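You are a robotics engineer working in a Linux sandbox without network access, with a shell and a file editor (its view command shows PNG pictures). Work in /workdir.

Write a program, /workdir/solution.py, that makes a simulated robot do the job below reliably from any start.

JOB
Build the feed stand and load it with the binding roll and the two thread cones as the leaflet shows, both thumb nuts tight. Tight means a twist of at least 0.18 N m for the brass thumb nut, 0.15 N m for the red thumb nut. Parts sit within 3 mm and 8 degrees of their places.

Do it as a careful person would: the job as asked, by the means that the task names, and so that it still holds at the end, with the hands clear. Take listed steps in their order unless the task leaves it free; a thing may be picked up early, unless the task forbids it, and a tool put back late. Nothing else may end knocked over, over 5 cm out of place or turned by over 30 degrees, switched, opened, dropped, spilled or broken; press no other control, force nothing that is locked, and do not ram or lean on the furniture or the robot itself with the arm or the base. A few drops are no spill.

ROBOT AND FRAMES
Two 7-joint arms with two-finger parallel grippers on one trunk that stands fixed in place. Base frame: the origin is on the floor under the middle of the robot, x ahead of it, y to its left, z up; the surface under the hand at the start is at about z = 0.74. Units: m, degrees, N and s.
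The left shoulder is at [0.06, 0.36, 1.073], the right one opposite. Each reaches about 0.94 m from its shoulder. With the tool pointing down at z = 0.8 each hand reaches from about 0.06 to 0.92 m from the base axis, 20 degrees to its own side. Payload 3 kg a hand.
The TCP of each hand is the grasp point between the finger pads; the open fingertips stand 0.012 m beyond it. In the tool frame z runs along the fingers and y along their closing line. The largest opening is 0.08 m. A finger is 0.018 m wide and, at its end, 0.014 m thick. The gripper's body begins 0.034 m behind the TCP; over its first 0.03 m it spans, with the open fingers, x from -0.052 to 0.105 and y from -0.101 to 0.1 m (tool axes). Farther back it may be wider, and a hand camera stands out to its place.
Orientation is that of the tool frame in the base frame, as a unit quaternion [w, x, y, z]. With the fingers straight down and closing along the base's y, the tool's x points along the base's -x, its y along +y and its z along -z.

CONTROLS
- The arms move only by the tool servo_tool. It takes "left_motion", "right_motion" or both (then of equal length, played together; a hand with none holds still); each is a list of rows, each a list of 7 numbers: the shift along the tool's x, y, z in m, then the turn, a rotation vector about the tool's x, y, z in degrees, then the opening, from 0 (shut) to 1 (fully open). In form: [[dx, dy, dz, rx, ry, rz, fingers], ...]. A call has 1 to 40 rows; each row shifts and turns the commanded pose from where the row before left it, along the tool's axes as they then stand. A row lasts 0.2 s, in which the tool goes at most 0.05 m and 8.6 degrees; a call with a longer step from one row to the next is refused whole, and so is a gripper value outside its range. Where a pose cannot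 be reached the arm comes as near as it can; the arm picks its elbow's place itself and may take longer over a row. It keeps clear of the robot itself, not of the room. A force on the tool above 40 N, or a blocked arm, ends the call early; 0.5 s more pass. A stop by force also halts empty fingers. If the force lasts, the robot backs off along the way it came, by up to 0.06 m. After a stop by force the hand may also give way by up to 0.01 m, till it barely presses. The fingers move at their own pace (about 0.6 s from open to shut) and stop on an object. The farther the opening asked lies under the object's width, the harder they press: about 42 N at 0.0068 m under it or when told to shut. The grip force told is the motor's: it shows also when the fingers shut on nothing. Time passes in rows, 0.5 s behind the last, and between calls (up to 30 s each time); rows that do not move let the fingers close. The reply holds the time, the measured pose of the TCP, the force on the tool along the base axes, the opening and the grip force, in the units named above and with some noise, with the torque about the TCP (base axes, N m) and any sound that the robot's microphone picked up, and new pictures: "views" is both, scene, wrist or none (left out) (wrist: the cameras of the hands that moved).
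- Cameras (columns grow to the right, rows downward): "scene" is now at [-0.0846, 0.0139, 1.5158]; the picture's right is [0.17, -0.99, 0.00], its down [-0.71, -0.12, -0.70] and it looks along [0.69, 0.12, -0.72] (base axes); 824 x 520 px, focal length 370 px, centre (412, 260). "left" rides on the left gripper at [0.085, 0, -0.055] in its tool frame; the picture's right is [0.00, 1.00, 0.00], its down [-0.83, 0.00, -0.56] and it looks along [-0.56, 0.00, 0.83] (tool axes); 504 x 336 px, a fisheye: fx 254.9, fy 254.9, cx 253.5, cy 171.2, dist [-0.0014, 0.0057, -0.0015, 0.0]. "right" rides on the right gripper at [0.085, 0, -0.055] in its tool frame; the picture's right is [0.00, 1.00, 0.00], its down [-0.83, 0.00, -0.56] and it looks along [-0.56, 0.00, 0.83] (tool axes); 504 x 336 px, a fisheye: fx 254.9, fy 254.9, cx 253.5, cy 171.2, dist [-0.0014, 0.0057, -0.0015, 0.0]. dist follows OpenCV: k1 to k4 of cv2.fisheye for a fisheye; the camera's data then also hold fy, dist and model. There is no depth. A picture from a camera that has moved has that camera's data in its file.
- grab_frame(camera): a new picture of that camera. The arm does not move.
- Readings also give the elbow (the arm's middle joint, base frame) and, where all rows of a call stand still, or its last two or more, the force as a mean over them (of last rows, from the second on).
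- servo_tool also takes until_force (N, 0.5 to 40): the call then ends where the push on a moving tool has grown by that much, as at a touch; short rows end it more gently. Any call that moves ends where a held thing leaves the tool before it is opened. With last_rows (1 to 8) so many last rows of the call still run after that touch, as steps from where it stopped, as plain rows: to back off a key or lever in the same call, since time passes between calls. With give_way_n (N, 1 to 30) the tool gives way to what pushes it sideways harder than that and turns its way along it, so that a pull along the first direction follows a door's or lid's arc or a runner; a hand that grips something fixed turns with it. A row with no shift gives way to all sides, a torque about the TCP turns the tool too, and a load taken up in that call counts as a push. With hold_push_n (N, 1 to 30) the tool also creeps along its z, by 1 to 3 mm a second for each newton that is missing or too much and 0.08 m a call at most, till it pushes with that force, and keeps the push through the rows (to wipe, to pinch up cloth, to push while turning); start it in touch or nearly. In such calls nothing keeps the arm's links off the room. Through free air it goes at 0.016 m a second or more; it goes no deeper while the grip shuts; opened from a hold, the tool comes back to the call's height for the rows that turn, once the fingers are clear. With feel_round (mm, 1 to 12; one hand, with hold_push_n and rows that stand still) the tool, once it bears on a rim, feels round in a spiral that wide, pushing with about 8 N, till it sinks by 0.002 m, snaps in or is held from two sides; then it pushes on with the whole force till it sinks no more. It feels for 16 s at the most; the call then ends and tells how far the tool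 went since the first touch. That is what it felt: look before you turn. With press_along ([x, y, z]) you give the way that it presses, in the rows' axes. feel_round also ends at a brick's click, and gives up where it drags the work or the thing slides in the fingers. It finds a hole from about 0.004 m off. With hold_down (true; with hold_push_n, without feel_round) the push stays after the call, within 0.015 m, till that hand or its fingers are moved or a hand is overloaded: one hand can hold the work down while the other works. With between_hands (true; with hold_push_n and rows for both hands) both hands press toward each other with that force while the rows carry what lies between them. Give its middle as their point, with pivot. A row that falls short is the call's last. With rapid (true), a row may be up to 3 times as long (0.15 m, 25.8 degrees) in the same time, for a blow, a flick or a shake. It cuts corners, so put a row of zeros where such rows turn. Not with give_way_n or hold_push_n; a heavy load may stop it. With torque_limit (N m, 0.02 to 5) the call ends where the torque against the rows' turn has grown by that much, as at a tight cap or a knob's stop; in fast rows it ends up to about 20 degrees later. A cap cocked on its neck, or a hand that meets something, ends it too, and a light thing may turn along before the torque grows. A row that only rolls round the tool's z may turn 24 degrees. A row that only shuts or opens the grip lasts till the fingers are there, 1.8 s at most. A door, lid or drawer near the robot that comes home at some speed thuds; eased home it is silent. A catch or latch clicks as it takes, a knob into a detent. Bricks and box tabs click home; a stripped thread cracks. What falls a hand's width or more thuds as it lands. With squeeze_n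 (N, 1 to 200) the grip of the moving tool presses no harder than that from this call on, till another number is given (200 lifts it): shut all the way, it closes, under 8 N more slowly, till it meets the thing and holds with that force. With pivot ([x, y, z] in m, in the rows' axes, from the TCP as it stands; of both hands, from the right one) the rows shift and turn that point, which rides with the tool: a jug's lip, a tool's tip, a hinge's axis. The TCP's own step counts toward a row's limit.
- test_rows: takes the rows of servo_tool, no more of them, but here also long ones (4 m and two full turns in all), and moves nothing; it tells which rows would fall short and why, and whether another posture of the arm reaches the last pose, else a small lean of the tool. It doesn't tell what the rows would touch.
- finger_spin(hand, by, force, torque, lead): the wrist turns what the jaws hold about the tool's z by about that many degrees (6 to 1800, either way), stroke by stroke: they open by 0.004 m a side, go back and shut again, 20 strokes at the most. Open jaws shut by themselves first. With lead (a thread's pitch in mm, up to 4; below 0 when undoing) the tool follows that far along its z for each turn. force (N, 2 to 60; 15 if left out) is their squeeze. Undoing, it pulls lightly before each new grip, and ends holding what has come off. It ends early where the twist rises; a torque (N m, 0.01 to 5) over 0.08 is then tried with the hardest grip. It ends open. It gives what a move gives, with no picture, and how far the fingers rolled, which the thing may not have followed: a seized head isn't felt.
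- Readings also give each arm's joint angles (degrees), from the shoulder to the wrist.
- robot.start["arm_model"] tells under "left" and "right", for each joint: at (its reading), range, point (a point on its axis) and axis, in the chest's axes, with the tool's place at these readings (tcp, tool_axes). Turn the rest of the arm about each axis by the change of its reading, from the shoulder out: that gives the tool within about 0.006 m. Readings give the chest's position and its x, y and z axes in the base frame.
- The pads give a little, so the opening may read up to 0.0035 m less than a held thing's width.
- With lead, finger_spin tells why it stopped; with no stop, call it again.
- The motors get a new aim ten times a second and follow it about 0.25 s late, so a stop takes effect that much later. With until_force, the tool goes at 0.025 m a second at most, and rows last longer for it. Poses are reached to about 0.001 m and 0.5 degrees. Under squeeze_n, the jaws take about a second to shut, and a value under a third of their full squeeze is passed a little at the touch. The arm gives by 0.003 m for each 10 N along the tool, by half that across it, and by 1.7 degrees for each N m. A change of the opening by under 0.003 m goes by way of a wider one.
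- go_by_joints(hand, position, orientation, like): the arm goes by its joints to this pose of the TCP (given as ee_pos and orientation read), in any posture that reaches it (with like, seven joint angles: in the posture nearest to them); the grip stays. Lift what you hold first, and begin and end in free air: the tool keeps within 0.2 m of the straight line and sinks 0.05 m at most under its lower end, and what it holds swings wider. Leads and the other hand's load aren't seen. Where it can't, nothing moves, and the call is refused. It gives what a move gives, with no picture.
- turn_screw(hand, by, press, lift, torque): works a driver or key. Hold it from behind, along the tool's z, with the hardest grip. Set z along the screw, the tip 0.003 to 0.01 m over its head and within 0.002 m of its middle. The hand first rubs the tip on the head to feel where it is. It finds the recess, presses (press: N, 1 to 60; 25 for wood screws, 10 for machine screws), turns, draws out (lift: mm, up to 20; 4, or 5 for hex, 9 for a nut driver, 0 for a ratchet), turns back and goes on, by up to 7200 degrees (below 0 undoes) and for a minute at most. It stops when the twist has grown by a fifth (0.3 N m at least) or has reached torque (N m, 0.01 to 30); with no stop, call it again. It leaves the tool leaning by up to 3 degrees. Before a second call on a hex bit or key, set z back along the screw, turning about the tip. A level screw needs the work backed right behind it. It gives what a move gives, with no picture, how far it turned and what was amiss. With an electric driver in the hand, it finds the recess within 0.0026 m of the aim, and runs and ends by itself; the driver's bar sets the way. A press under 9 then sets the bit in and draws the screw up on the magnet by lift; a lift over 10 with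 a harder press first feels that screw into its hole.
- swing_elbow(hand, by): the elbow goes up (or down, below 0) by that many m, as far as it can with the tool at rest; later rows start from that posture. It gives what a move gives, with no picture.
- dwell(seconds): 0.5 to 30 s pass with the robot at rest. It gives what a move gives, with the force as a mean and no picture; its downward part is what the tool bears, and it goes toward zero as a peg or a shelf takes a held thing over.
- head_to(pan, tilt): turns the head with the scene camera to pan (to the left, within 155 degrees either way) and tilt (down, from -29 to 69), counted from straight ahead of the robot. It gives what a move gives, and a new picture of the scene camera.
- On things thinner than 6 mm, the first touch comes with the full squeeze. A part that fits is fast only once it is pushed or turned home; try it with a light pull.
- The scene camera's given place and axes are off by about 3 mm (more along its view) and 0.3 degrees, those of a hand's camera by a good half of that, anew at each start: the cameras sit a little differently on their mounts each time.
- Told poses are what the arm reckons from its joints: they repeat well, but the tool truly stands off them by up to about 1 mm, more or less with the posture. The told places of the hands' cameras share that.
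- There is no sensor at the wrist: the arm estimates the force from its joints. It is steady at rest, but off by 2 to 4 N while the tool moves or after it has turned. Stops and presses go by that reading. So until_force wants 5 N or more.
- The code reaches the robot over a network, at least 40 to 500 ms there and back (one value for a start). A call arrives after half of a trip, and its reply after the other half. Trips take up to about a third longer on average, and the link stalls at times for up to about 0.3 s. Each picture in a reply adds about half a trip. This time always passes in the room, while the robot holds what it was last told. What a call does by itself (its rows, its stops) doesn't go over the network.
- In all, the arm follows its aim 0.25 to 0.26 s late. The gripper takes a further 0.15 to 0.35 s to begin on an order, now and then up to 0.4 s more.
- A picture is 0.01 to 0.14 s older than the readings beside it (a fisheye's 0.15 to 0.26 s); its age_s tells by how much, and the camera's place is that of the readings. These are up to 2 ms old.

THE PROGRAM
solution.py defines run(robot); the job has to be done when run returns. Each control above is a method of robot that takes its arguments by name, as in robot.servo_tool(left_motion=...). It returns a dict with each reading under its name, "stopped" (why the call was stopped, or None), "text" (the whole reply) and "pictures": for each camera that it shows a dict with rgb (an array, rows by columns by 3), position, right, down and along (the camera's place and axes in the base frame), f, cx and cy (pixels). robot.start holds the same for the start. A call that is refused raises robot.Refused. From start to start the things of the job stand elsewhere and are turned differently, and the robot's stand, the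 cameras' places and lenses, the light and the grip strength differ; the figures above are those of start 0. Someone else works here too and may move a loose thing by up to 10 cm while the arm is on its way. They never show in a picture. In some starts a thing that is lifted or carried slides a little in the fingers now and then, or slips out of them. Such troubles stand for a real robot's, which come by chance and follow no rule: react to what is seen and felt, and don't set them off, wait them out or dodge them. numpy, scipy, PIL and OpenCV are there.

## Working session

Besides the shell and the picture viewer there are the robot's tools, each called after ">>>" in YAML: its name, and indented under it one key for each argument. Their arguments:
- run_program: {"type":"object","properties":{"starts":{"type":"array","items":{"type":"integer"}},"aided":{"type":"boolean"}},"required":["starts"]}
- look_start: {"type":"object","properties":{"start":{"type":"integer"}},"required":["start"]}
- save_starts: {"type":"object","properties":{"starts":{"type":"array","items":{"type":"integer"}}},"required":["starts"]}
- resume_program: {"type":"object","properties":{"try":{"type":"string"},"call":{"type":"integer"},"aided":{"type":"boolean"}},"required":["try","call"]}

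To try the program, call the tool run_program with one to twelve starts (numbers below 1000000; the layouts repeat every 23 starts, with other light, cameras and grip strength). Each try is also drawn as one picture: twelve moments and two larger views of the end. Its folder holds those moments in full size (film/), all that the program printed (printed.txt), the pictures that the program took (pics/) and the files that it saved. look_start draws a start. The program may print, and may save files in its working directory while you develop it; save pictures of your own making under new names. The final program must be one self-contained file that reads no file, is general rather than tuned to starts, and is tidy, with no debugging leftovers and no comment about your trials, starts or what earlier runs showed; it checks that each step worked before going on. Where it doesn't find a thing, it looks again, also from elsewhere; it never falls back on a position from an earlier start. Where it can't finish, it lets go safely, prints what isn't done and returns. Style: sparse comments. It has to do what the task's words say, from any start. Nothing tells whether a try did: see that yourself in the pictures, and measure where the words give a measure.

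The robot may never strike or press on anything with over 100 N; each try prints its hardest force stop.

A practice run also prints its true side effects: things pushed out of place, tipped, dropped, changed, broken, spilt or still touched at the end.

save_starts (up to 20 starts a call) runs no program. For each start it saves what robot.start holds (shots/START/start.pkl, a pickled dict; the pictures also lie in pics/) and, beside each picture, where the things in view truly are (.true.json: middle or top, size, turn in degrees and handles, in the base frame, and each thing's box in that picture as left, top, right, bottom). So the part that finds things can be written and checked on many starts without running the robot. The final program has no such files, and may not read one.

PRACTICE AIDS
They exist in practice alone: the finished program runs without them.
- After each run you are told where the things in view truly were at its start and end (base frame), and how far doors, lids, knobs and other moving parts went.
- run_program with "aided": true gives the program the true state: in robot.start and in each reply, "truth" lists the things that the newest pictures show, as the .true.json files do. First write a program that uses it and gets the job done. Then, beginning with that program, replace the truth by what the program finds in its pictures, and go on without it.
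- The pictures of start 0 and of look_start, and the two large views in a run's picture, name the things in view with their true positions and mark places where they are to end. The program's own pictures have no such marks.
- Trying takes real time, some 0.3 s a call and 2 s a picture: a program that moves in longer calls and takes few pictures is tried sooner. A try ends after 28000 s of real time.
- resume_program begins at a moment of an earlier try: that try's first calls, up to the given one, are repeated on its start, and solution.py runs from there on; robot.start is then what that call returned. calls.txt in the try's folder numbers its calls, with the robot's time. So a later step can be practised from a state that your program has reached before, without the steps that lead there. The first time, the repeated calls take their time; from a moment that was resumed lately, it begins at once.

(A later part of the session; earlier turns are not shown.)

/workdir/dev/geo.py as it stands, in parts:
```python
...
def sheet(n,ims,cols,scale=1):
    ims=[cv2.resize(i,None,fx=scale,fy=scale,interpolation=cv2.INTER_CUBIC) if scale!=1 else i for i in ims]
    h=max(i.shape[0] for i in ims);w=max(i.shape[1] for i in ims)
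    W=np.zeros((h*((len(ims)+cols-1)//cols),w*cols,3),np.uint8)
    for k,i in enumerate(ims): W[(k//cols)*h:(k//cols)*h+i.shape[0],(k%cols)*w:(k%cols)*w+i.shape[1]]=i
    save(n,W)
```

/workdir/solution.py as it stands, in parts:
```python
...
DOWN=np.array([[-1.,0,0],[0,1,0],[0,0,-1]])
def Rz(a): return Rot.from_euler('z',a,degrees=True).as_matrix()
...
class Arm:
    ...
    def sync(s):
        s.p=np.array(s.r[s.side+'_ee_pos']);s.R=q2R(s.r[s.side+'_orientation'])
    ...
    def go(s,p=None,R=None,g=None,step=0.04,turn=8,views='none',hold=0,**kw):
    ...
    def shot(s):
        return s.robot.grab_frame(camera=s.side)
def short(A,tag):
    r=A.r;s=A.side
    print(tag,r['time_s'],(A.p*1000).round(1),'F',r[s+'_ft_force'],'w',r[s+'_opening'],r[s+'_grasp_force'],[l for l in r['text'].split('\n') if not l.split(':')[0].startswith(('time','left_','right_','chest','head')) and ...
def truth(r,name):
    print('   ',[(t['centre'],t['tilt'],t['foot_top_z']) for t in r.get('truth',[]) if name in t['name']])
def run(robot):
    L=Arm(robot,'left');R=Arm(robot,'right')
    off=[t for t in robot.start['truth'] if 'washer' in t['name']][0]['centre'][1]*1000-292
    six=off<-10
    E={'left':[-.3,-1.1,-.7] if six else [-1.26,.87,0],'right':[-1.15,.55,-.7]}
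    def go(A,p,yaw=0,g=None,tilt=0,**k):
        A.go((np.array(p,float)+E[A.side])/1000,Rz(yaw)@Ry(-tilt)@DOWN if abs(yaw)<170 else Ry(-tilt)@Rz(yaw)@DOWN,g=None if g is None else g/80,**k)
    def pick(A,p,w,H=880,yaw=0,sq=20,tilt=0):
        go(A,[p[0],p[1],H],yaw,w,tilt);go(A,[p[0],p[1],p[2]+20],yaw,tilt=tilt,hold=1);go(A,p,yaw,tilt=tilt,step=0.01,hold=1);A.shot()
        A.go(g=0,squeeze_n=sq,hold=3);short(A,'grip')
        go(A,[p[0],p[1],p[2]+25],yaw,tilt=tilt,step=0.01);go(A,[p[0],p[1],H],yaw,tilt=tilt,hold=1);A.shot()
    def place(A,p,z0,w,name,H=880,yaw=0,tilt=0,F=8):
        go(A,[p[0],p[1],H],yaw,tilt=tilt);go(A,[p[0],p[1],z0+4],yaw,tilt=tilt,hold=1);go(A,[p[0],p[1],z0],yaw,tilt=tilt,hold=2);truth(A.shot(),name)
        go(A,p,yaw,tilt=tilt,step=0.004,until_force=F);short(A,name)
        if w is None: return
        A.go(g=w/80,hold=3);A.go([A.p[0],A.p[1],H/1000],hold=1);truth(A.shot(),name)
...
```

```bash
cd /workdir; ls runs/009_start6 runs/009_start6/pics | head -150; cat runs/009_start6/printed.txt | cut -c1-600
```

```text
runs/009_start6:
calls.txt
film
film.png
pics
printed.txt
solution.py

runs/009_start6/pics:
000_left.json
000_left.png
000_right.json
000_right.png
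000_scene.json
000_scene.png
006_left.json
006_left.png
011_left.json
011_left.png
016_left.json
016_left.png
020_left.json
020_left.png
025_left.json
025_left.png
030_left.json
030_left.png
035_left.json
035_left.png
040_left.json
040_left.png
045_left.json
045_left.png
050_left.json
050_left.png
055_left.json
055_left.png
060_left.json
060_left.png
065_left.json
065_left.png
070_left.json
070_left.png
074_left.json
074_left.png
079_left.json
079_left.png
083_left.json
083_left.png
087_left.json
087_left.png
092_left.json
092_left.png
097_left.json
097_left.png
102_left.json
102_left.png
107_left.json
107_left.png
111_left.json
111_left.png
116_left.json
116_left.png
121_left.json
121_left.png
126_left.json
126_left.png
130_left.json
130_left.png
135_left.json
135_left.png
139_left.json
139_left.png
144_left.json
144_left.png
147_left.json
147_left.png
150_left.json
150_left.png
152_left.json
152_left.png
grip 9.1 [592.5 243.9 779.2] F [-1.0, 1.2, 1.8] w 0.0156 19.5 []
    [([0.641, 0.039, 0.818], 0, [0.803, 0.833])]
stopped stopped in row 3 (left hand): the force on the tool changed by as much as was asked; the commanded pose now lies on the row's line, as far along as the tool got
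roller 18.2 [639.5  39.  817.5] F [-1.9, 0.9, -0.3] w 0.0156 19.0 ["stopped in row 3 (left hand): the force on the tool changed by as much as was asked; the commanded pose now lies on the row's line, as far along as the tool got"]
    [([0.64, 0.037, 0.809], 16, [0.791, 0.828])]
grip 29.5 [719.5 241.1 768. ] F [-0.1, 0.9, 1.5] w 0.0492 17.6 []
    [([0.695, 0.109, 0.846], 2, [0.843, 0.848])]
stopped stopped in row 8 (left hand): the force on the tool changed by as much as was asked; the commanded pose now lies on the row's line, as far along as the tool got
washer 39.2 [694.8 109.5 827.7] F [0.1, -0.8, 0.1] w 0.0492 18.0 ["stopped in row 8 (left hand): the force on the tool changed by as much as was asked; the commanded pose now lies on the row's line, as far along as the tool got"]
    [([0.695, 0.11, 0.766], 0, [0.764, 0.768])]
grip 51.4 [752.4 427.5 767.4] F [0.0, 0.1, -0.5] w 0.0375 18.0 []
    [([0.695, 0.109, 0.85], 0, [0.842, 0.857])]
stopped stopped in row 8 (left hand): the force on the tool changed by as much as was asked; the commanded pose now lies on the row's line, as far along as the tool got
white 62.0 [694.7 109.7 835.7] F [0.6, 1.4, 1.5] w 0.0375 17.7 ["stopped in row 8 (left hand): the force on the tool changed by as much as was asked; the commanded pose now lies on the row's line, as far along as the tool got"]
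    [([0.695, 0.11, 0.775], 0, [0.768, 0.783])]
grip 73.0 [788.8 259.  777. ] F [-1.1, -0.7, 0.0] w 0.0292 37.5 []
    [([0.69, 0.095, 0.857], 0, [0.844, 0.869]), ([0.639, 0.04, 0.779], 0, [0.764, 0.794])]
roll 84.2 [659.3 107.4 807.7] F [0.4, 0.3, 0.5] w 0.0292 38.3 []
    [([0.691, 0.097, 0.792], 11, [0.769, 0.816]), ([0.639, 0.04, 0.779], 0, [0.764, 0.794])]
    [([0.691, 0.097, 0.792], 11, [0.769, 0.816]), ([0.639, 0.04, 0.779], 0, [0.764, 0.794])]
stopped stopped in row 3 (left hand): the force on the tool changed by as much as was asked; the commanded pose now lies on the row's line, as far along as the tool got
push 92.3 [671.4  42.9 805.8] F [0.8, -0.5, 1.3] w 0.06 0.1 ["stopped in row 3 (left hand): the force on the tool changed by as much as was asked; the commanded pose now lies on the row's line, as far along as the tool got"]
    [([0.692, 0.104, 0.792], 10, [0.768, 0.815]), ([0.639, 0.04, 0.779], 0, [0.764, 0.794])]
grip 103.7 [589.3 362.3 767.9] F [0.5, 0.9, -0.2] w 0.0294 18.7 []
    [([0.695, 0.109, 0.85], 0, [0.841, 0.859])]
stopped stopped in row 4 (left hand): the force on the tool changed by as much as was asked; the commanded pose now lies on the row's line, as far along as the tool got
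yellow 113.5 [695.1 109.4 852.7] F [-1.0, -0.1, -1.7] w 0.0294 18.6 ["stopped in row 4 (left hand): the force on the tool changed by as much as was asked; the commanded pose now lies on the row's line, as far along as the tool got"]
    [([0.695, 0.11, 0.817], 4, [0.803, 0.83])]
grip 124.3 [652.5 271.2 774.5] F [0.4, 0.7, -1.1] w 0.0159 8.7 []
    [([0.696, 0.109, 0.85], 0, [0.842, 0.858])]
stopped stopped in row 9 (left hand): the force on the tool changed by as much as was asked; the commanded pose now lies on the row's line, as far along as the tool got
spring 134.8 [695.1 109.4 824.5] F [-0.6, 0.4, 1.5] w 0.0159 8.4 ["stopped in row 9 (left hand): the force on the tool changed by as much as was asked; the commanded pose now lies on the row's line, as far along as the tool got"]
    [([0.695, 0.109, 0.821], 0, [0.813, 0.829])]
grip 145.6 [566.4 119.7 766.1] F [0.0, -0.2, 0.7] w 0.0315 18.2 []
    [([0.695, 0.109, 0.821], 0, [0.813, 0.829])]
stopped stopped in row 4 (left hand): the force on the tool changed by as much as was asked; the commanded pose now lies on the row's line, as far along as the tool got
spring 154.4 [695.1 109.9 851.4] F [-0.6, -0.4, 0.7] w 0.0306 18.0 ["stopped in row 4 (left hand): the force on the tool changed by as much as was asked; the commanded pose now lies on the row's line, as far along as the tool got"]
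spin 198.2 [694.8 109.9 849.2] F [0.8, 0.5, 1.0] w 0.0478 0.0 ['fingers rolled: 720.0', 'strokes: 5']
    [([0.695, 0.109, 0.821], 0, [0.813, 0.829])]
spin 252.0 [694.4 109.5 847.8] F [0.5, 1.0, 1.7] w 0.0478 0.0 ['fingers rolled: 720.0', 'strokes: 5']
    [([0.695, 0.109, 0.821], 0, [0.813, 0.829])]
spin 306.8 [693.7 109.6 846.1] F [-0.1, 1.0, 2.5] w 0.0478 0.1 ['fingers rolled: 720.0', 'strokes: 5']
    [([0.695, 0.109, 0.821], 0, [0.813, 0.829])]
stopped stopped in row 13 (left hand): the arm was blocked (forearm on something outside); the commanded pose is now the measured one
```

```bash
cd /workdir; cat dev/geo.py; cat dev/meas.py; cat runs/009_start6/calls.txt | tail -25 | cut -c1-250; cat runs/009_start1/printed.txt | cut -c1-400
```

```text
import json, pickle, numpy as np, cv2
from PIL import Image
def load(path):
    p=json.load(open(path.replace('.png','.json')))
    p['rgb']=np.array(Image.open(path).convert('RGB'))
    return p
def axes(p):
    R=np.array([p['right'],p['down'],p['along']],float)
    u,_,vt=np.linalg.svd(R); return u@vt
def project(p,P):
    P=np.asarray(P,float)
    q=(P-np.asarray(p['position']))@axes(p).T
    if p.get('model')=='fisheye':
        r=np.hypot(q[...,0],q[...,1]); th=np.arctan2(r,q[...,2]); k=p['dist']
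        t2=th*th
        d=th*(1+t2*(k[0]+t2*(k[1]+t2*(k[2]+t2*k[3]))))/np.maximum(r,1e-9)
        return np.stack([p['cx']+p['f']*d*q[...,0],p['cy']+p['fy']*d*q[...,1]],-1)
    return np.stack([p['cx']+p['f']*q[...,0]/q[...,2],p['cy']+p['f']*q[...,1]/q[...,2]],-1)
def ray(p,uv):
    uv=np.asarray(uv,float)
    x=(uv[...,0]-p['cx'])/p['f']; y=(uv[...,1]-p['cy'])/p.get('fy',p['f'])
    if p.get('model')=='fisheye':
        d=np.hypot(x,y); th=d.copy(); k=p['dist']
        for _ in range(6):
            t2=th*th; th=d/(1+t2*(k[0]+t2*(k[1]+t2*(k[2]+t2*k[3]))))
        s=np.sin(th)/np.maximum(d,1e-9)
        v=np.stack([x*s,y*s,np.cos(th)],-1)
    else:
        v=np.stack([x,y,np.ones_like(x)],-1); v/=np.linalg.norm(v,axis=-1,keepdims=True)
    return v@axes(p)
def onz(p,uv,z):
    r=ray(p,uv); o=np.asarray(p['position'])
    return o+r*((z-o[2])/r[...,2])[...,None]
def tri(obs):
    A=np.zeros((3,3));b=np.zeros(3)
    for p,uv in obs:
        r=ray(p,uv);M=np.eye(3)-np.outer(r,r);A+=M;b+=M@np.asarray(p['position'])
    X=np.linalg.solve(A,b)
    return X,[np.round(project(p,X)-uv,1).tolist() for p,uv in obs]
def plane(p,o,u,v,w,h,res):
    a,b=np.meshgrid(np.arange(int(w/res))*res,np.arange(int(h/res))*res)
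    P=np.asarray(o)+a[...,None]*np.asarray(u)+b[...,None]*np.asarray(v)
    m=project(p,P).astype(np.float32)
    return cv2.remap(p['rgb'],m[...,0],m[...,1],cv2.INTER_CUBIC)
def top(p,z,x0,x1,y0,y1,res):
    return plane(p,[x1,y1,z],[0,-1,0],[-1,0,0],y1-y0,x1-x0,res)
def save(n,im): Image.fromarray(np.ascontiguousarray(im)).save('/workdir/pics/'+n+'.png')
def sheet(n,ims,cols,scale=1):
    ims=[cv2.resize(i,None,fx=scale,fy=scale,interpolation=cv2.INTER_CUBIC) if scale!=1 else i for i in ims]
    h=max(i.shape[0] for i in ims);w=max(i.shape[1] for i in ims)
    W=np.zeros((h*((len(ims)+cols-1)//cols),w*cols,3),np.uint8)
    for k,i in enumerate(ims): W[(k//cols)*h:(k//cols)*h+i.shape[0],(k%cols)*w:(k%cols)*w+i.shape[1]]=i
    save(n,W)
from geo import *
import glob
from scipy.optimize import least_squares
from scipy.spatial.transform import Rotation as Rot
def prep(p):
    p['f32']=cv2.GaussianBlur(p['rgb'].astype(np.float32),(0,0),0.6);return p
def edges(p,uv,n,w):
    s=np.arange(-w-1,w+1.01,0.5)
    t=np.stack([-n[:,1],n[:,0]],1)
    pr=0
    for k in (-1,0,1):
        q=(uv[:,None]+k*t[:,None]+s[None,:,None]*n[:,None]).astype(np.float32)
        pr=pr+cv2.remap(p['f32'],q[...,0],q[...,1],cv2.INTER_LINEAR)/3
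    g=np.linalg.norm(pr[:,2:]-pr[:,:-2],axis=2);s=s[1:-1]
    pk=np.zeros_like(g,bool);pk[:,1:-1]=(g[:,1:-1]>=g[:,2:])&(g[:,1:-1]>=g[:,:-2])
    i=np.argmax(g*pk*np.exp(-0.5*(s/(0.7*w))**2),1).clip(1,len(s)-2);a=np.arange(len(i))
    d=0.5*(g[a,i-1]-g[a,i+1])/np.minimum(g[a,i-1]-2*g[a,i]+g[a,i+1],-1e-6)
    h,wd=p['f32'].shape[:2]
    ok=pk[a,i]&(uv[:,0]>4)&(uv[:,0]<wd-5)&(uv[:,1]>4)&(uv[:,1]<h-5)
    return s[i]+0.5*d.clip(-1,1),g[a,i]*ok
def ring(c,r,p,a0=-180,a1=180,n=48):
    o=np.array(p['position']);b=np.arctan2(o[1]-c[1],o[0]-c[0])
    a=b+np.radians(np.linspace(a0,a1,n,endpoint=False))
    return np.stack([c[0]+r*np.cos(a),c[1]+r*np.sin(a),c[2]+0*a],1),np.stack([-np.sin(a),np.cos(a),0*a],1)
def line(a,b,n=16):
    a=np.array(a);b=np.array(b);t=np.linspace(0.1,0.9,n)[:,None]
    return a+t*(b-a),np.tile((b-a)/np.linalg.norm(b-a),(n,1))
def sides(c,z0,z1,r0,r1,p,n=10):
    o=np.array(p['position']);d=np.hypot(o[0]-c[0],o[1]-c[1]);b=np.arctan2(o[1]-c[1],o[0]-c[0])
    rc=r0+(r1-r0)*(o[2]-z0)/(z1-z0);h=np.arccos(np.clip(rc/d,-1,1))
    return [line([c[0]+r0*np.cos(a),c[1]+r0*np.sin(a),z0],[c[0]+r1*np.cos(a),c[1]+r1*np.sin(a),z1],n) for a in (b+h,b-h)]
def fit(views,fn,x0,ws=(6,4,3,2,2),fixed=(),name=None,gmin=3):
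    keys=[k for k in x0 if k not in fixed];x=dict(x0)
    def pts(x,p):
        c=fn({k:v/1000 for k,v in x.items()},p);return np.concatenate([a for a,_ in c]),np.concatenate([b for _,b in c])
    for w in ws:
        obs=[]
        for p in views:
            P,T=pts(x,p);uv=project(p,P);t=project(p,P+1e-4*T)-uv;t/=np.linalg.norm(t,axis=1,keepdims=True);n=np.stack([t[:,1],-t[:,0]],1)
            d,g=edges(p,uv,n,w);obs.append((uv+d[:,None]*n,n,(g>gmin)*np.minimum(1,g/(3*gmin))))
        def res(v):
            y=dict(x,**dict(zip(keys,v)))
            return np.concatenate([((project(p,pts(y,p)[0])-e)*n).sum(1)*wt for p,(e,n,wt) in zip(views,obs)]+[0.02*(v-[x0[k] for k in keys])])
        s=least_squares(res,[x[k] for k in keys],loss='cauchy',f_scale=0.2*w)
        x.update(zip(keys,s.x))
    print(name,{k:round(float(v),2) for k,v in x.items()},'med',np.median(np.abs(s.fun)).round(2))
    ims=[]
    for p in views:
        uv=project(p,pts(x,p)[0]);c=(uv.min(0)+uv.max(0))/2;h=(uv.max(0)-uv.min(0)).max()/2+8;k=160/h
        M=np.array([[-k,0,160+k*c[0]],[0,-k,160+k*c[1]]])
        im=cv2.warpAffine((255*(p['rgb']/255.)**0.65).astype(np.uint8),M,(320,320),flags=cv2.INTER_CUBIC)
        for q in uv@M[:,:2].T+M[:,2]: cv2.circle(im,tuple(int(a) for a in np.round(q)),1,(255,0,255),-1)
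        ims.append(im)
    return x,ims
101 134.8 s servo_tool
102 136.5 s servo_tool
103 137.8 s servo_tool
104 138.0 s grab_frame
105 139.8 s servo_tool
106 141.3 s servo_tool
107 142.8 s servo_tool
108 143.0 s grab_frame
109 145.6 s servo_tool
110 146.9 s servo_tool
111 148.4 s servo_tool
112 148.7 s grab_frame
113 150.3 s servo_tool
114 151.4 s servo_tool
115 152.7 s servo_tool
116 152.9 s grab_frame
117 154.4 s servo_tool
118 198.2 s finger_spin
119 198.4 s grab_frame
120 252.0 s finger_spin
121 252.1 s grab_frame
122 306.8 s finger_spin
123 307.1 s grab_frame
124 310.4 s servo_tool
125 310.6 s grab_frame
grip 10.4 [ 592.2 -153.8  822.3] F [-1.2, 0.5, 2.2] w 0.0076 17.8 []
    [([0.676, 0.037, 0.826], 0, [0.784, 0.868]), ([0.593, -0.207, 0.794], 0, [0.752, 0.836])]
stopped stopped in row 7 (right hand): the force on the tool changed by as much as was asked; the commanded pose now lies on the row's line, as far along as the tool got
pin 19.6 [676.5  39.  834.4] F [-0.2, -1.0, 0.9] w 0.0076 17.8 ["stopped in row 7 (right hand): the force on the tool changed by as much as was asked; the commanded pose now lies on the row's line, as far along as the tool got"]
    [([0.677, 0.038, 0.806], 0, [0.764, 0.848]), ([0.593, -0.207, 0.794], 0, [0.752, 0.836])]
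grip 30.4 [ 592.2 -206.8  821.3] F [-2.4, -1.6, 1.1] w 0.0076 19.9 []
    [([0.677, 0.038, 0.806], 0, [0.764, 0.848]), ([0.676, -0.059, 0.829], 0, [0.787, 0.871])]
stopped stopped in row 8 (right hand): the force on the tool changed by as much as was asked; the commanded pose now lies on the row's line, as far along as the tool got
pin 39.5 [677.3 -59.9 833.2] F [-0.5, 0.6, 1.8] w 0.0076 20.0 ["stopped in row 8 (right hand): the force on the tool changed by as much as was asked; the commanded pose now lies on the row's line, as far along as the tool got"]
    [([0.677, 0.038, 0.806], 0, [0.764, 0.848]), ([0.677, -0.06, 0.806], 0, [0.764, 0.848])]
grip 50.8 [ 833.6 -167.9  769.3] F [2.7, -0.2, -1.5] w 0.0594 18.2 []
    [([0.677, 0.039, 0.857], 0, [0.853, 0.861]), ([0.835, -0.256, 0.765], 0, [0.761, 0.769])]
plate 60.6 [675.7  38.7 819.9] F [-0.2, -0.2, -0.2] w 0.0594 17.8 []
    [([0.677, 0.038, 0.786], 0, [0.782, 0.79]), ([0.835, -0.256, 0.765], 0, [0.761, 0.769])]
stopped stopped in row 3 (right hand): the force on the tool passed its limit at 43 N (the readings are from after the stop); the commanded pose is now the measured one
stopped stopped in row 5 (right hand): the force on the tool passed its limit at 49 N (the readings are from after the stop); the commanded pose is now the measured one
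grip 73.3 [ 845.6 -256.3  889.7] F [-2.3, 0.7, 2.7] w 0.0 0.0 ['stops so far: 2, the hardest at 49 N']
stopped stopped in row 5 (right hand): the force on the tool passed its limit at 50 N (the readings are from after the stop); the commanded pose is now the measured one
    [([0.677, 0.038, 0.786], 0, [0.782, 0.79]), ([0.835, -0.256, 0.765], 0, [0.761, 0.769])]
stopped stopped in row 3 (right hand): the force on the tool changed by as much as was asked; the commanded pose now lies on the row's line, as far along as the tool got
plate 81.7 [676.1 -58.7 860.5] F [2.5, -0.5, -0.2] w 0.0 0.1 ['stops so far: 3, the hardest at 50 N', "stopped in row 3 (right hand): the force on the tool changed by as much as was asked; the commanded pose now lies on the row's line, as far along as the tool got"]
    [([0.677, 0.038, 0.786], 0, [0.782, 0.79]), ([0.835, -0.256, 0.765], 0, [0.761, 0.769])]
grip 92.2 [ 745.6 -167.7  769.6] F [1.1, -0.1, 0.5] w 0.0507 5.9 ['stops so far: 3, the hardest at 50 N']
    [([0.677, 0.039, 0.858], 1, [0.853, 0.862]), ([0.747, -0.256, 0.765], 0, [0.761, 0.769])]
pad 101.8 [676.1  39.1 818.7] F [2.1, 1.0, -1.3] w 0.0507 6.4 ['stops so far: 3, the hardest at 50 N']
    [([0.677, 0.038, 0.789], 0, [0.785, 0.793]), ([0.747, -0.256, 0.765], 0, [0.761, 0.769])]
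grip 112.8 [ 745.8 -255.6  769.2] F [0.6, 0.6, -0.4] w 0.0507 11.3 ['stops so far: 3, the hardest at 50 N']
    [([0.677, 0.038, 0.789], 0, [0.785, 0.793]), ([0.678, -0.059, 0.857], 1, [0.853, 0.862])]
pad 122.4 [675.6 -59.4 819.5] F [1.6, -0.2, -0.2] w 0.0507 10.9 ['stops so far: 3, the hardest at 50 N']
    [([0.677, 0.038, 0.789], 0, [0.785, 0.793]), ([0.677, -0.06, 0.786], 0, [0.782, 0.79])]
grip 132.5 [554.1  28.  785.8] F [1.2, -0.3, -0.9] w 0.0291 17.5 ['stops so far: 3, the hardest at 50 N']
    [([0.676, 0.039, 0.874], 1, [0.854, 0.895]), ([0.648, -0.335, 0.772], 0, [0.752, 0.792])]
stopped stopped in row 17 (right hand): the force on the tool changed by as much as was asked; the commanded pose now lies on the row's line, as far along as the tool got
holder 144.7 [677.   38.3 826.8] F [0.5, -0.6, 1.8] w 0.0291 18.1 ['stops so far: 3, the hardest at 50 N', "stopped in row 17 (right hand): the force on the tool changed by as much as was asked; the commanded pose now lies on the row's line, as far along as the tool got"]
    [([0.677, 0.038, 0.813], 0, [0.793, 0.833]), ([0.648, -0.335, 0.772], 0, [0.752, 0.792])]
grip 155.7 [ 647.  -334.9  786. ] F [0.3, -1.5, 0.4] w 0.0286 18.2 ['stops so far: 3, the hardest at 50 N']
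    [([0.677, 0.038, 0.813], 0, [0.793, 0.833]), ([0.676, -0.06, 0.873], 0, [0.853, 0.893])]
holder 166.4 [676.6 -59.7 825.1] F [-1.1, -1.4, 0.5] w 0.0286 17.7 ['stops so far: 3, the hardest at 50 N']
    [([0.677, 0.038, 0.813], 0, [0.793, 0.833]), ([0.677, -0.06, 0.81], 0, [0.79, 0.83])]
grip 178.1 [ 775.9 -365.6  831.6] F [1.3, -0.9, -3.2] w 0.0364 17.4 ['stops so far: 3, the hardest at 50 N']
    [([0.677, 0.038, 0.813], 0, [0.793, 0.833]), ([0.677, 0.039, 0.899], 1, [0.854, 0.944]), ([0.677, -0.06, 0.81], 0, [0.79, 0.83]), ([0.655, -0.42, 0.785], 0, [0.74, 0.83])]
cone 190.1 [675.7  38.8 872.2] F [-1.6, -1.2, 5.5] w 0.0364 17.3 ['stops so far: 3, the hardest at 50 N']
    [([0.677, 0.038, 0.813], 0, [0.793, 0.833]), ([0.676, 0.038, 0.838], 0, [0.793, 0.883]), ([0.677, -0.06, 0.81], 0, [0.79, 0.83]), ([0.655, -0.42, 0.785], 0, [0.74, 0.83])]
grip 202.7 [ 653.7 -418.4  819.1] F [-0.3, 0.4, -0.3] w 0.0372 16.8 ['stops so far: 3, the hardest at 50 N']
    [([0.677, 0.038, 0.813], 0, [0.793, 0.833]), ([0.676, 0.038, 0.838], 0, [0.793, 0.883]), ([0.677, -0.06, 0.81], 0, [0.79, 0.83]), ([0.677, -0.059, 0.9], 1, [0.855, 0.945])]
cone 214.6 [676.  -59.  869.3] F [1.2, -0.2, -1.7] w 0.0372 17.3 ['stops so far: 3, the hardest at 50 N']
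    [([0.677, 0.038, 0.813], 0, [0.793, 0.833]), ([0.676, 0.038, 0.838], 0, [0.793, 0.883]), ([0.677, -0.06, 0.81], 0, [0.79, 0.83]), ([0.677, -0.06, 0.835], 0, [0.79, 0.88])]
grip 226.1 [ 842.8 -337.   909.7] F [1.6, 0.6, 0.6] w 0.0118 36.9 ['stops so far: 3, the hardest at 50 N']
    []
stopped stopped in row 11 (right hand): the force on the tool changed by as much as was asked; the commanded pose now lies on the row's line, as far along as the tool got
xx 236.9 [740.6 -10.5 921.9] F [-3.3, -0.3, 1.4] w 0.0115 36.7 ['stops so far: 3, the hardest at 50 N', "stopped in row 11 (right hand): the force on the tool changed by as much as was asked; the commanded pose now lies on the row's line, as far along as the tool got"]
    []
grip 256.3 [862.4 181.9 782. ] F [1.2, 0.3, 5.4] w 0.0199 18.3 ['stops so far: 3, the hardest at 50 N']
    []
xx 267.9 [740.7 -10.5 934. ] F [-0.9, 0.5, 4.8] w 0.0199 18.1 ['stops so far: 3, the hardest at 50 N']
    []
```

```bash
cd /workdir; python -c "
import sys; sys.path.insert(0,'dev')
from geo import *
from PIL import Image
ims=[np.array(Image.open(f'runs/009_start6/pics/{n}_left.png').convert('RGB')) for n in ('135','139','144','147','150','152')]
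ims=[np.ascontiguousarray(i[::-1,::-1]) for i in ims]
sheet('a',ims,3,1.3)
"
```

```text
(no output)
```

View /workdir/pics/a.png

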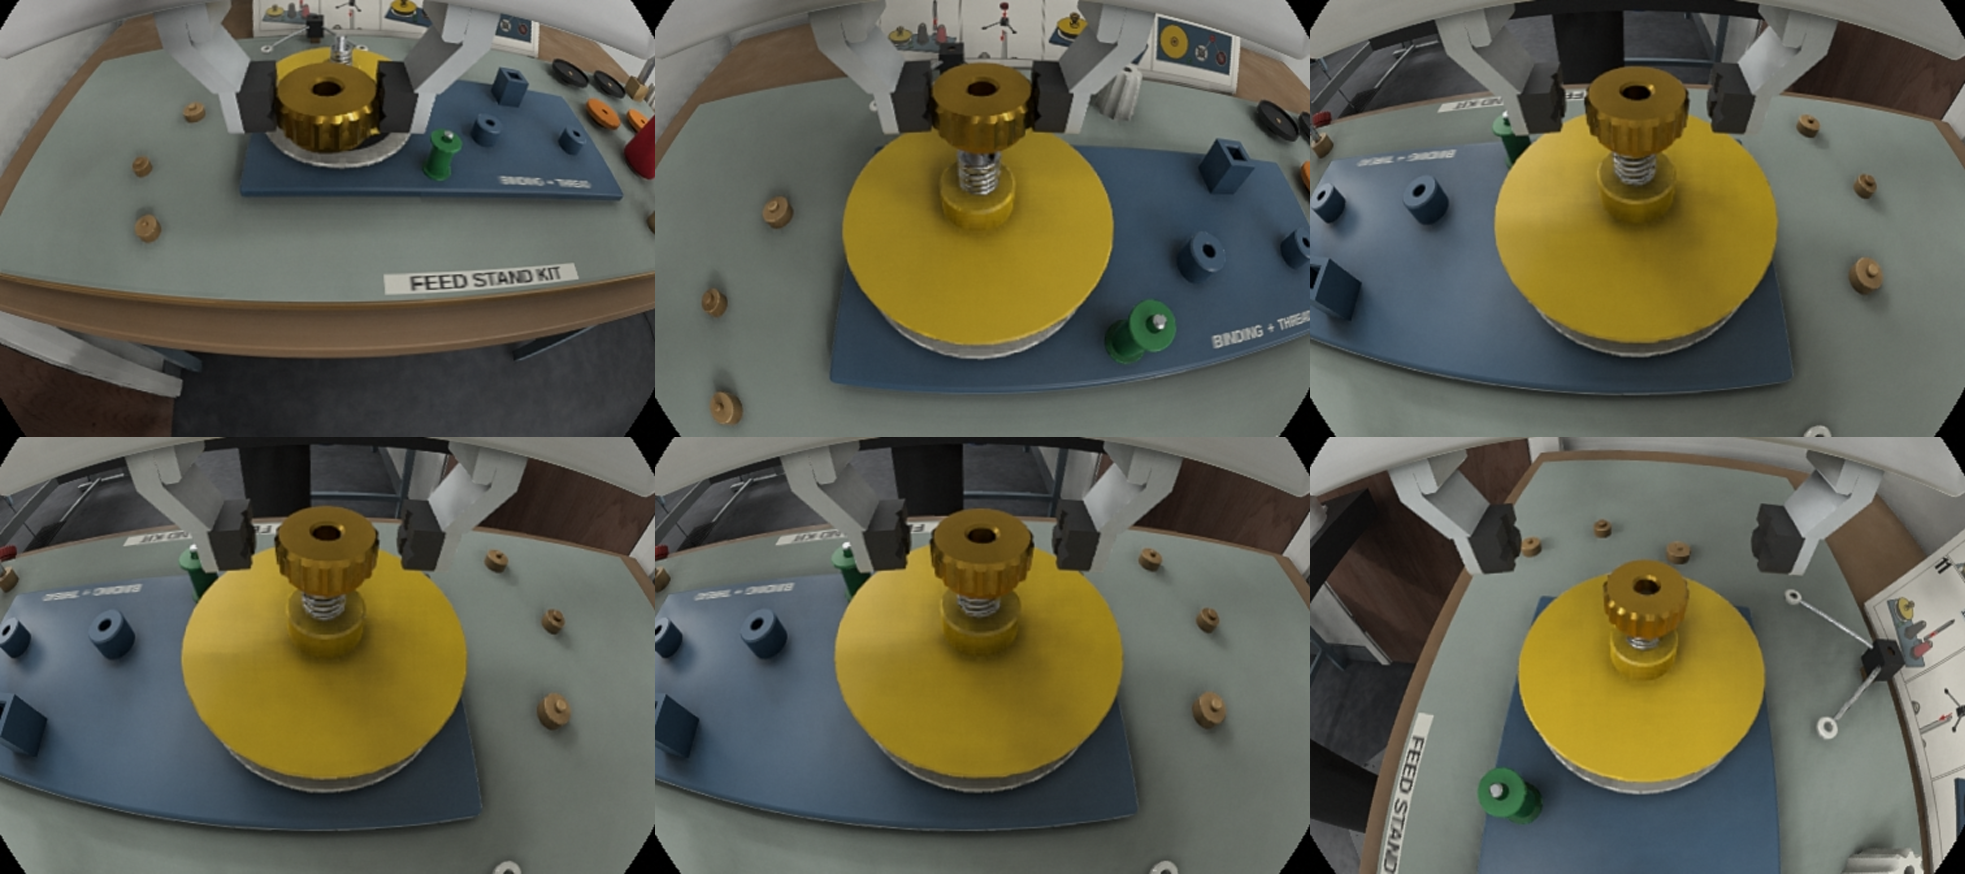

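View /workdir/runs/009_start6/film.png

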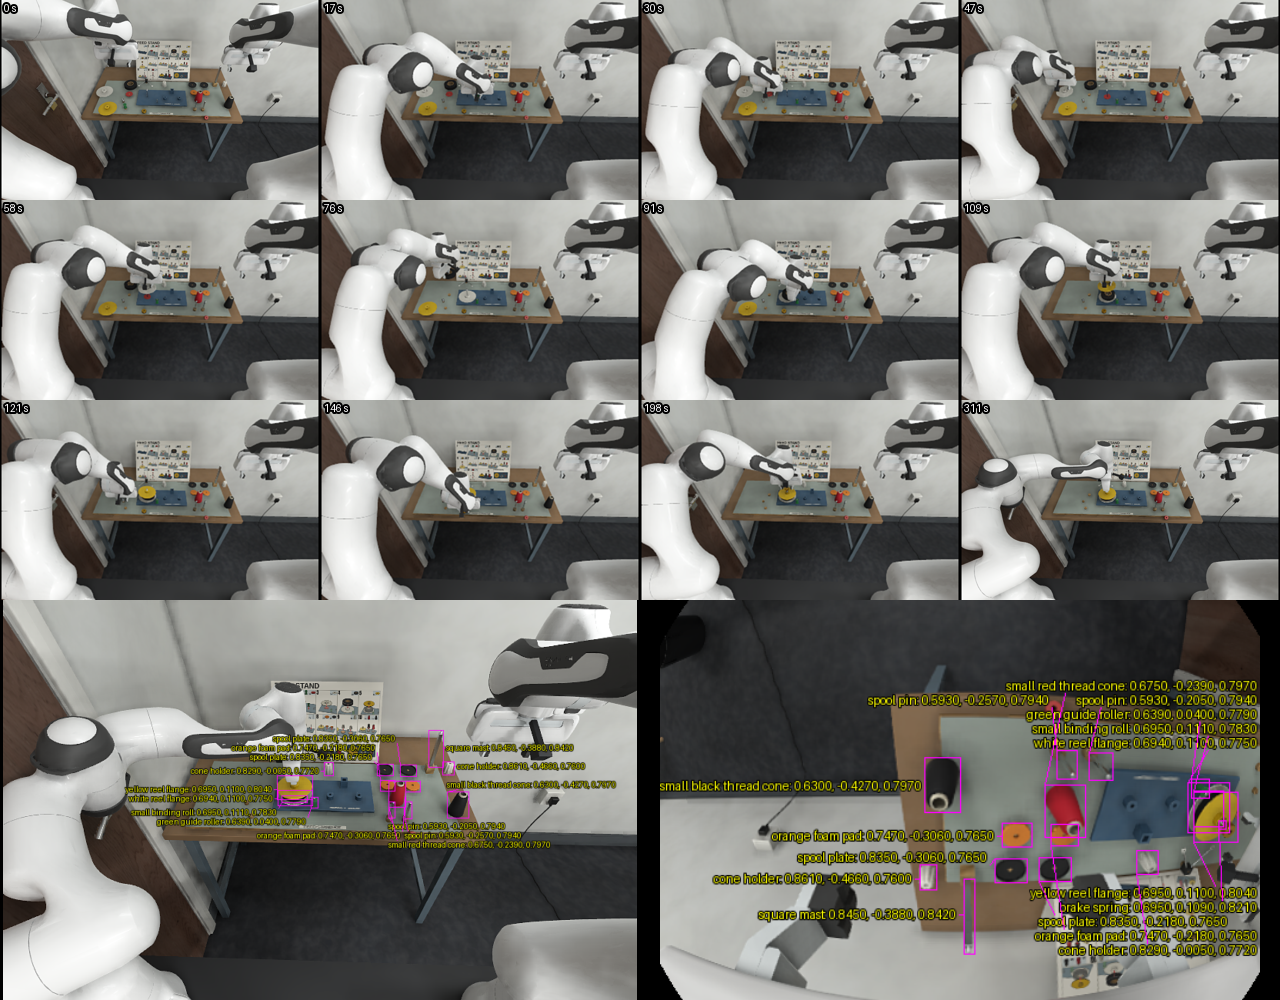

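```bash
cd /workdir; cp solution.py dev/exp009.py; python - <<'E'
src=open('dev/exp009.py').read()
head=src[:src.index('def run(robot):')]
open('solution.py','w').write(head+'''
def run(robot):
    L=Arm(robot,'left')
    print(robot.start['text'])
    for i in range(9):
        L.r=robot.finger_spin(hand='left',by=720,force=15,torque=0.25,lead=1.25);L.sync();short(L,'spin');print(L.r['left_joint angles'],L.r['left_moment'],L.r['stopped'],[k for k in L.r]if i==0 else '');truth(L.shot(),'spring')
        if L.r['stopped']: print(L.r['text']);break
''')
E
```

```text
(no output)
```

>>> resume_program:
  try: "009_start6"
  call: 117
  aided: true

```text
start 6: the program ran to its end; ended at 321 s after 8 calls; force stops 0; side effects: none; picture: runs/010_start6/film.png
truly, at the start (base frame, m): red felt washer middle [0.72, 0.242, 0.763], turned -90.0 degrees; white reel flange middle [0.753, 0.429, 0.759], turned 36.0 degrees; small binding roll middle [0.82, 0.248, 0.764], turned -90.0 degrees; yellow reel flange middle [0.59, 0.363, 0.76], turned 87.0 degrees; brake spring middle [0.653, 0.272, 0.769], turned -90.0 degrees; green guide roller middle [0.593, 0.245, 0.776], turned -90.0 degrees; spool pin middle [0.593, -0.205, 0.794], turned -90.0 degrees; spool plate middle [0.835, -0.218, 0.765], turned -90.0 degrees; orange foam pad middle [0.747, -0.218, 0.765], turned -90.0 degrees; cone holder middle [0.829, -0.005, 0.772], turned 48.0 degrees; small black thread cone middle [0.63, -0.427, 0.797], turned -50.0 degrees; spool pin middle [0.593, -0.257, 0.794], turned -90.0 degrees; spool plate middle [0.835, -0.306, 0.765], turned -90.0 degrees; orange foam pad middle [0.747, -0.306, 0.765], turned -90.0 degrees; cone holder middle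 [0.861, -0.466, 0.76], turned -137.0 degrees; small red thread cone middle [0.675, -0.239, 0.797], turned -82.0 degrees
truly, at the end (base frame, m): white reel flange middle [0.695, 0.11, 0.775], turned 38.0 degrees; small binding roll middle [0.695, 0.111, 0.783], turned -93.0 degrees; yellow reel flange middle [0.695, 0.11, 0.804], turned 86.0 degrees; brake spring middle [0.695, 0.109, 0.821], turned -91.0 degrees; green guide roller middle [0.639, 0.04, 0.779], turned -99.0 degrees; spool pin middle [0.593, -0.205, 0.794], turned -90.0 degrees; spool plate middle [0.835, -0.218, 0.765], turned -90.0 degrees; orange foam pad middle [0.747, -0.218, 0.765], turned -90.0 degrees; cone holder middle [0.829, -0.005, 0.772], turned 48.0 degrees; small black thread cone middle [0.63, -0.427, 0.797], turned -50.0 degrees; spool pin middle [0.593, -0.257, 0.794], turned -90.0 degrees; spool plate middle [0.835, -0.306, 0.765], turned -90.0 degrees; orange foam pad middle [0.747, -0.306, 0.765], turned -90.0 degrees; cone holder middle [0.861, -0.466, 0.76], turned -137.0 degrees; small red thread cone middle [0.675, -0.239, 0.797], turned -82.0 degrees; square mast middle [0.845, -0.388, 0.842], turned -90.0 degrees
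left hand): the force on the tool changed by as much as was asked; the commanded pose now lies on the row's line, as far along as the tool got
spin 198.4 [695.1 109.9 848. ] F [1.0, 0.7, 0.5] w 0.0478 0.1 ['fingers rolled: 720.0', 'strokes: 5']
[-6.7, 45.4, 33.6, 93.7, -30.6, 50.9, -141.5] [0.18, 0.33, 0.0] None ['stopped', 'text', 'time_s', 'left_ee_pos', 'left_orientation', 'left_ft_force', 'left_mean force', 'left_moment', 'left_opening', 'left_grasp_force', 'left_joint angles', 'left_elbow', 'right_ee_pos', 'right_orientation', 'right_ft_force', 'right_mean force', 'right_moment', 'right_opening', 'right_grasp_force', 'right_joint angles', 'right_elbow', 'chest position', 'chest axes', 'head pan, tilt', 'fingers rolled', 'strokes', 'truth', 'pictures']
    [([0.695, 0.109, 0.821], 0, [0.813, 0.829])]
spin 251.8 [695.  109.4 846.3] F [0.7, 1.1, 2.0] w 0.0478 0.1 ['fingers rolled: 720.0', 'strokes: 5']
[-5.8, 45.5, 32.8, 93.3, -30.3, 51.2, -142.3] [0.35, 0.18, -0.12] None 
    [([0.695, 0.109, 0.821], 0, [0.813, 0.829])]
spin 306.6 [694.5 110.3 844.6] F [0.0, 0.5, 2.7] w 0.0478 0.1 ['fingers rolled: 720.0', 'strokes: 5']
[-5.4, 45.4, 32.2, 93.5, -30.5, 51.0, -142.4] [0.26, 0.09, -0.07] None 
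    [([0.695, 0.109, 0.821], 0, [0.813, 0.829])]
spin 320.6 [694.6 109.8 844.4] F [-1.0, -0.6, 2.0] w 0.0478 0.0 ['fingers rolled: 2.0', 'strokes: 2', 'stopped: the twist at the wrist rose to the torque asked for']
[-7.6, 46.4, 34.9, 93.3, -32.5, 51.6, -156.3] [0.39, 0.02, -0.11] the twist at the wrist rose to the torque asked for 
    [([0.695, 0.109, 0.821], 0, [0.813, 0.829])]
time_s: 320.6
left_ee_pos: [0.6946, 0.1098, 0.8444]
left_orientation: [-0.004, 0.99, -0.142, -0.007]
left_ft_force: [-1.0, -0.6, 2.0]
left_mean force: [-1.29, -0.4, 1.36]
left_moment: [0.39, 0.02, -0.11]
left_opening: 0.0478
left_grasp_force: 0.0
left_joint angles: [-7.6, 46.4, 34.9, 93.3, -32.5, 51.6, -156.3]
left_elbow: [0.3391, 0.3499, 1.2422]
right_ee_pos: [0.4994, -0.3998, 1.0999]
right_orientation: [0.0, 0.0, 1.0, 0.0]
right_ft_force: [-3.0, -0.3, 0.2]
right_mean force: [-2.57, -0.56, 0.44]
right_moment: [0.02, -0.29, -0.11]
right_opening: 0.08
right_grasp_force: 0.2
right_joint angles: [-3.4, -19.7, -1.7, 135.2, -0.7, 64.4, -4.7]
right_elbow: [0.0311, -0.3611, 1.398]
chest position: [-0.0, -0.0, 1.0729]
chest axes: [[1.0, 0.0, 0.0], [0.0, 1.0, 0.0], [0.0, 0.0, 1.0]]
head pan, tilt: [1.8, 45.2]
fingers rolled: 2.0
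strokes: 2
stopped: the twist at the wrist rose to the torque asked for
```

```bash
cd /workdir; python - <<'E'
src=open('dev/exp009.py').read()
head=src[:src.index('def run(robot):')]
open('solution.py','w').write(head+'''
def run(robot):
    L=Arm(robot,'left')
    for t in (0.25,0.25,0.3,0.35,0.4,0.5,0.6,0.8,1.0,1.3,1.7,2.2):
        L.r=robot.finger_spin(hand='left',by=90,force=15,torque=t,lead=1.25);L.sync();short(L,'spin %.2f'%t);print('   ',L.r['left_joint angles'][6],L.r['left_moment'])
    L.shot()
''')
E
cat runs/010_start6/calls.txt | tail
```

```text
116 152.9 s grab_frame
117 154.4 s servo_tool
118 198.4 s finger_spin
119 198.7 s grab_frame
120 251.8 s finger_spin
121 252.1 s grab_frame
122 306.6 s finger_spin
123 306.8 s grab_frame
124 320.6 s finger_spin
125 320.8 s grab_frame
```

>>> resume_program:
  try: "010_start6"
  call: 124
  aided: true

```text
start 6: the program ran to its end; ended at 584 s after 13 calls; force stops 0; side effects: none; picture: runs/011_start6/film.png
truly, at the start (base frame, m): red felt washer middle [0.72, 0.242, 0.763], turned -90.0 degrees; white reel flange middle [0.753, 0.429, 0.759], turned 36.0 degrees; small binding roll middle [0.82, 0.248, 0.764], turned -90.0 degrees; yellow reel flange middle [0.59, 0.363, 0.76], turned 87.0 degrees; brake spring middle [0.653, 0.272, 0.769], turned -90.0 degrees; green guide roller middle [0.593, 0.245, 0.776], turned -90.0 degrees; spool pin middle [0.593, -0.205, 0.794], turned -90.0 degrees; spool plate middle [0.835, -0.218, 0.765], turned -90.0 degrees; orange foam pad middle [0.747, -0.218, 0.765], turned -90.0 degrees; cone holder middle [0.829, -0.005, 0.772], turned 48.0 degrees; small black thread cone middle [0.63, -0.427, 0.797], turned -50.0 degrees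; spool pin middle [0.593, -0.257, 0.794], turned -90.0 degrees; spool plate middle [0.835, -0.306, 0.765], turned -90.0 degrees; orange foam pad middle [0.747, -0.306, 0.765], turned -90.0 degrees; cone holder middle [0.861, -0.466, 0.76], turned -137.0 degrees; small red thread cone middle [0.675, -0.239, 0.797], turned -82.0 degrees
truly, at the end (base frame, m): white reel flange middle [0.694, 0.11, 0.775], turned 38.0 degrees; small binding roll middle [0.695, 0.111, 0.783], turned -93.0 degrees; yellow reel flange middle [0.695, 0.11, 0.804], turned 87.0 degrees; brake spring middle [0.695, 0.109, 0.821], turned -91.0 degrees; green guide roller middle [0.639, 0.04, 0.779], turned -99.0 degrees; spool pin middle [0.593, -0.205, 0.794], turned -90.0 degrees; spool plate middle [0.835, -0.218, 0.765], turned -90.0 degrees; orange foam pad middle [0.747, -0.218, 0.765], turned -90.0 degrees; cone holder middle [0.829, -0.005, 0.772], turned 48.0 degrees; small black thread cone middle [0.63, -0.427, 0.797], turned -50.0 degrees; spool pin middle [0.593, -0.257, 0.794], turned -90.0 degrees; spool plate middle [0.835, -0.306, 0.765], turned -90.0 degrees; orange foam pad middle [0.747, -0.306, 0.765], turned -90.0 degrees; cone holder middle [0.861, -0.466, 0.76], turned -137.0 degrees; small red thread cone middle [0.675, -0.239, 0.797], turned -82.0 degrees; square mast middle [0.845, -0.388, 0.842], turned -90.0 degrees
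spin 0.25 336.9 [695.6 109.2 844.7] F [1.7, 0.8, 1.8] w 0.0478 0.1 ['fingers rolled: 90.0', 'strokes: 2']
    -183.8 [0.09, 0.23, -0.11]
spin 0.25 378.5 [695.5 109.5 844.9] F [0.9, 1.2, 1.7] w 0.0471 0.0 ['fingers rolled: 78.0', 'strokes: 4', 'stopped: the twist at the wrist rose to the torque asked for']
    -162.1 [0.13, 0.23, -0.05]
spin 0.30 395.1 [695.2 109.5 845.2] F [0.5, 0.3, 1.6] w 0.0481 0.0 ['fingers rolled: 90.0', 'strokes: 2']
    -189.4 [0.22, 0.2, -0.16]
spin 0.35 422.3 [695.2 109.5 845.9] F [-0.2, 0.8, 2.4] w 0.0478 0.0 ['fingers rolled: 90.0', 'strokes: 2']
    -161.8 [0.13, 0.12, -0.15]
spin 0.40 438.9 [694.8 111.2 846.5] F [1.2, -0.3, 1.9] w 0.0478 0.0 ['fingers rolled: 90.0', 'strokes: 2']
    -189.5 [0.19, 0.27, -0.03]
spin 0.50 462.8 [695.  109.8 846.8] F [-0.5, 1.0, 1.8] w 0.0478 0.0 ['fingers rolled: 90.0', 'strokes: 2']
    -161.7 [0.11, -0.25, -0.22]
spin 0.60 478.3 [695.3 110.2 846.9] F [0.7, 1.5, 1.2] w 0.0481 0.1 ['fingers rolled: 90.0', 'strokes: 2']
    -189.4 [0.0, 0.27, -0.2]
spin 0.80 502.6 [695.2 109.7 847.2] F [0.8, 1.0, 1.4] w 0.0478 0.0 ['fingers rolled: 90.0', 'strokes: 2']
    -162.2 [0.16, 0.29, -0.2]
spin 1.00 518.8 [695.6 108.2 847.9] F [-0.7, 0.1, 0.8] w 0.0478 0.1 ['fingers rolled: 90.0', 'strokes: 2']
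    -190.0 [0.18, 0.03, -0.29]
spin 1.30 542.6 [693.9 110.3 848.3] F [0.3, 1.5, 2.1] w 0.0478 0.1 ['fingers rolled: 90.0', 'strokes: 2']
    -163.0 [0.09, 0.08, -0.12]
spin 1.70 559.0 [693.5 111.6 848.8] F [0.4, 0.4, 2.2] w 0.0478 0.0 ['fingers rolled: 90.0', 'strokes: 2']
    -190.5 [0.19, -0.06, -0.14]
spin 2.20 583.6 [694.2 110.6 849. ] F [0.1, -0.3, 2.6] w 0.0478 0.0 ['fingers rolled: 90.0', 'strokes: 2']
    -163.4 [0.41, 0.27, -0.04]
```

```bash
cd /workdir; python - <<'E'
src=open('dev/exp009.py').read()
head=src[:src.index('def run(robot):')]
open('solution.py','w').write(head+'''
def nut(L):
    r=L.shot()
    return [(t['name'],t['centre'],t.get('turn'),t.get('foot_top_z')) for t in r['truth'] if 'nut' in t['name']] or [t['name'] for t in r['truth']]
def run(robot):
    L=Arm(robot,'left')
    print([t for t in L.shot()['truth'] if 'nut' in t['name']],nut(L))
    L.go([0.695,0.1098,0.8444],Rz(0)@Rz(-100)@DOWN)
    L.go([0.695,0.1098,0.8444],Rz(0)@DOWN,hold=2);print(nut(L))
    L.go(g=0,squeeze_n=200,hold=4);print(L.r['left_moment'],L.r['left_grasp_force'],L.r['left_opening'])
    for i in range(30):
        L.r=robot.servo_tool(left_motion=[[0,0,0,0,0,5,0],[0]*7,[0]*7,[0]*7],views='none');L.sync()
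        print(i,L.r['left_joint angles'][6],L.r['left_moment'],L.r['left_mean force'],L.r['stopped'],nut(L) if i%3==0 else '',[l for l in L.r['text'].split('\\n') if 'sound' in l or 'crack' in l or 'heard' in l])
''')
E
```

```text
(no output)
```

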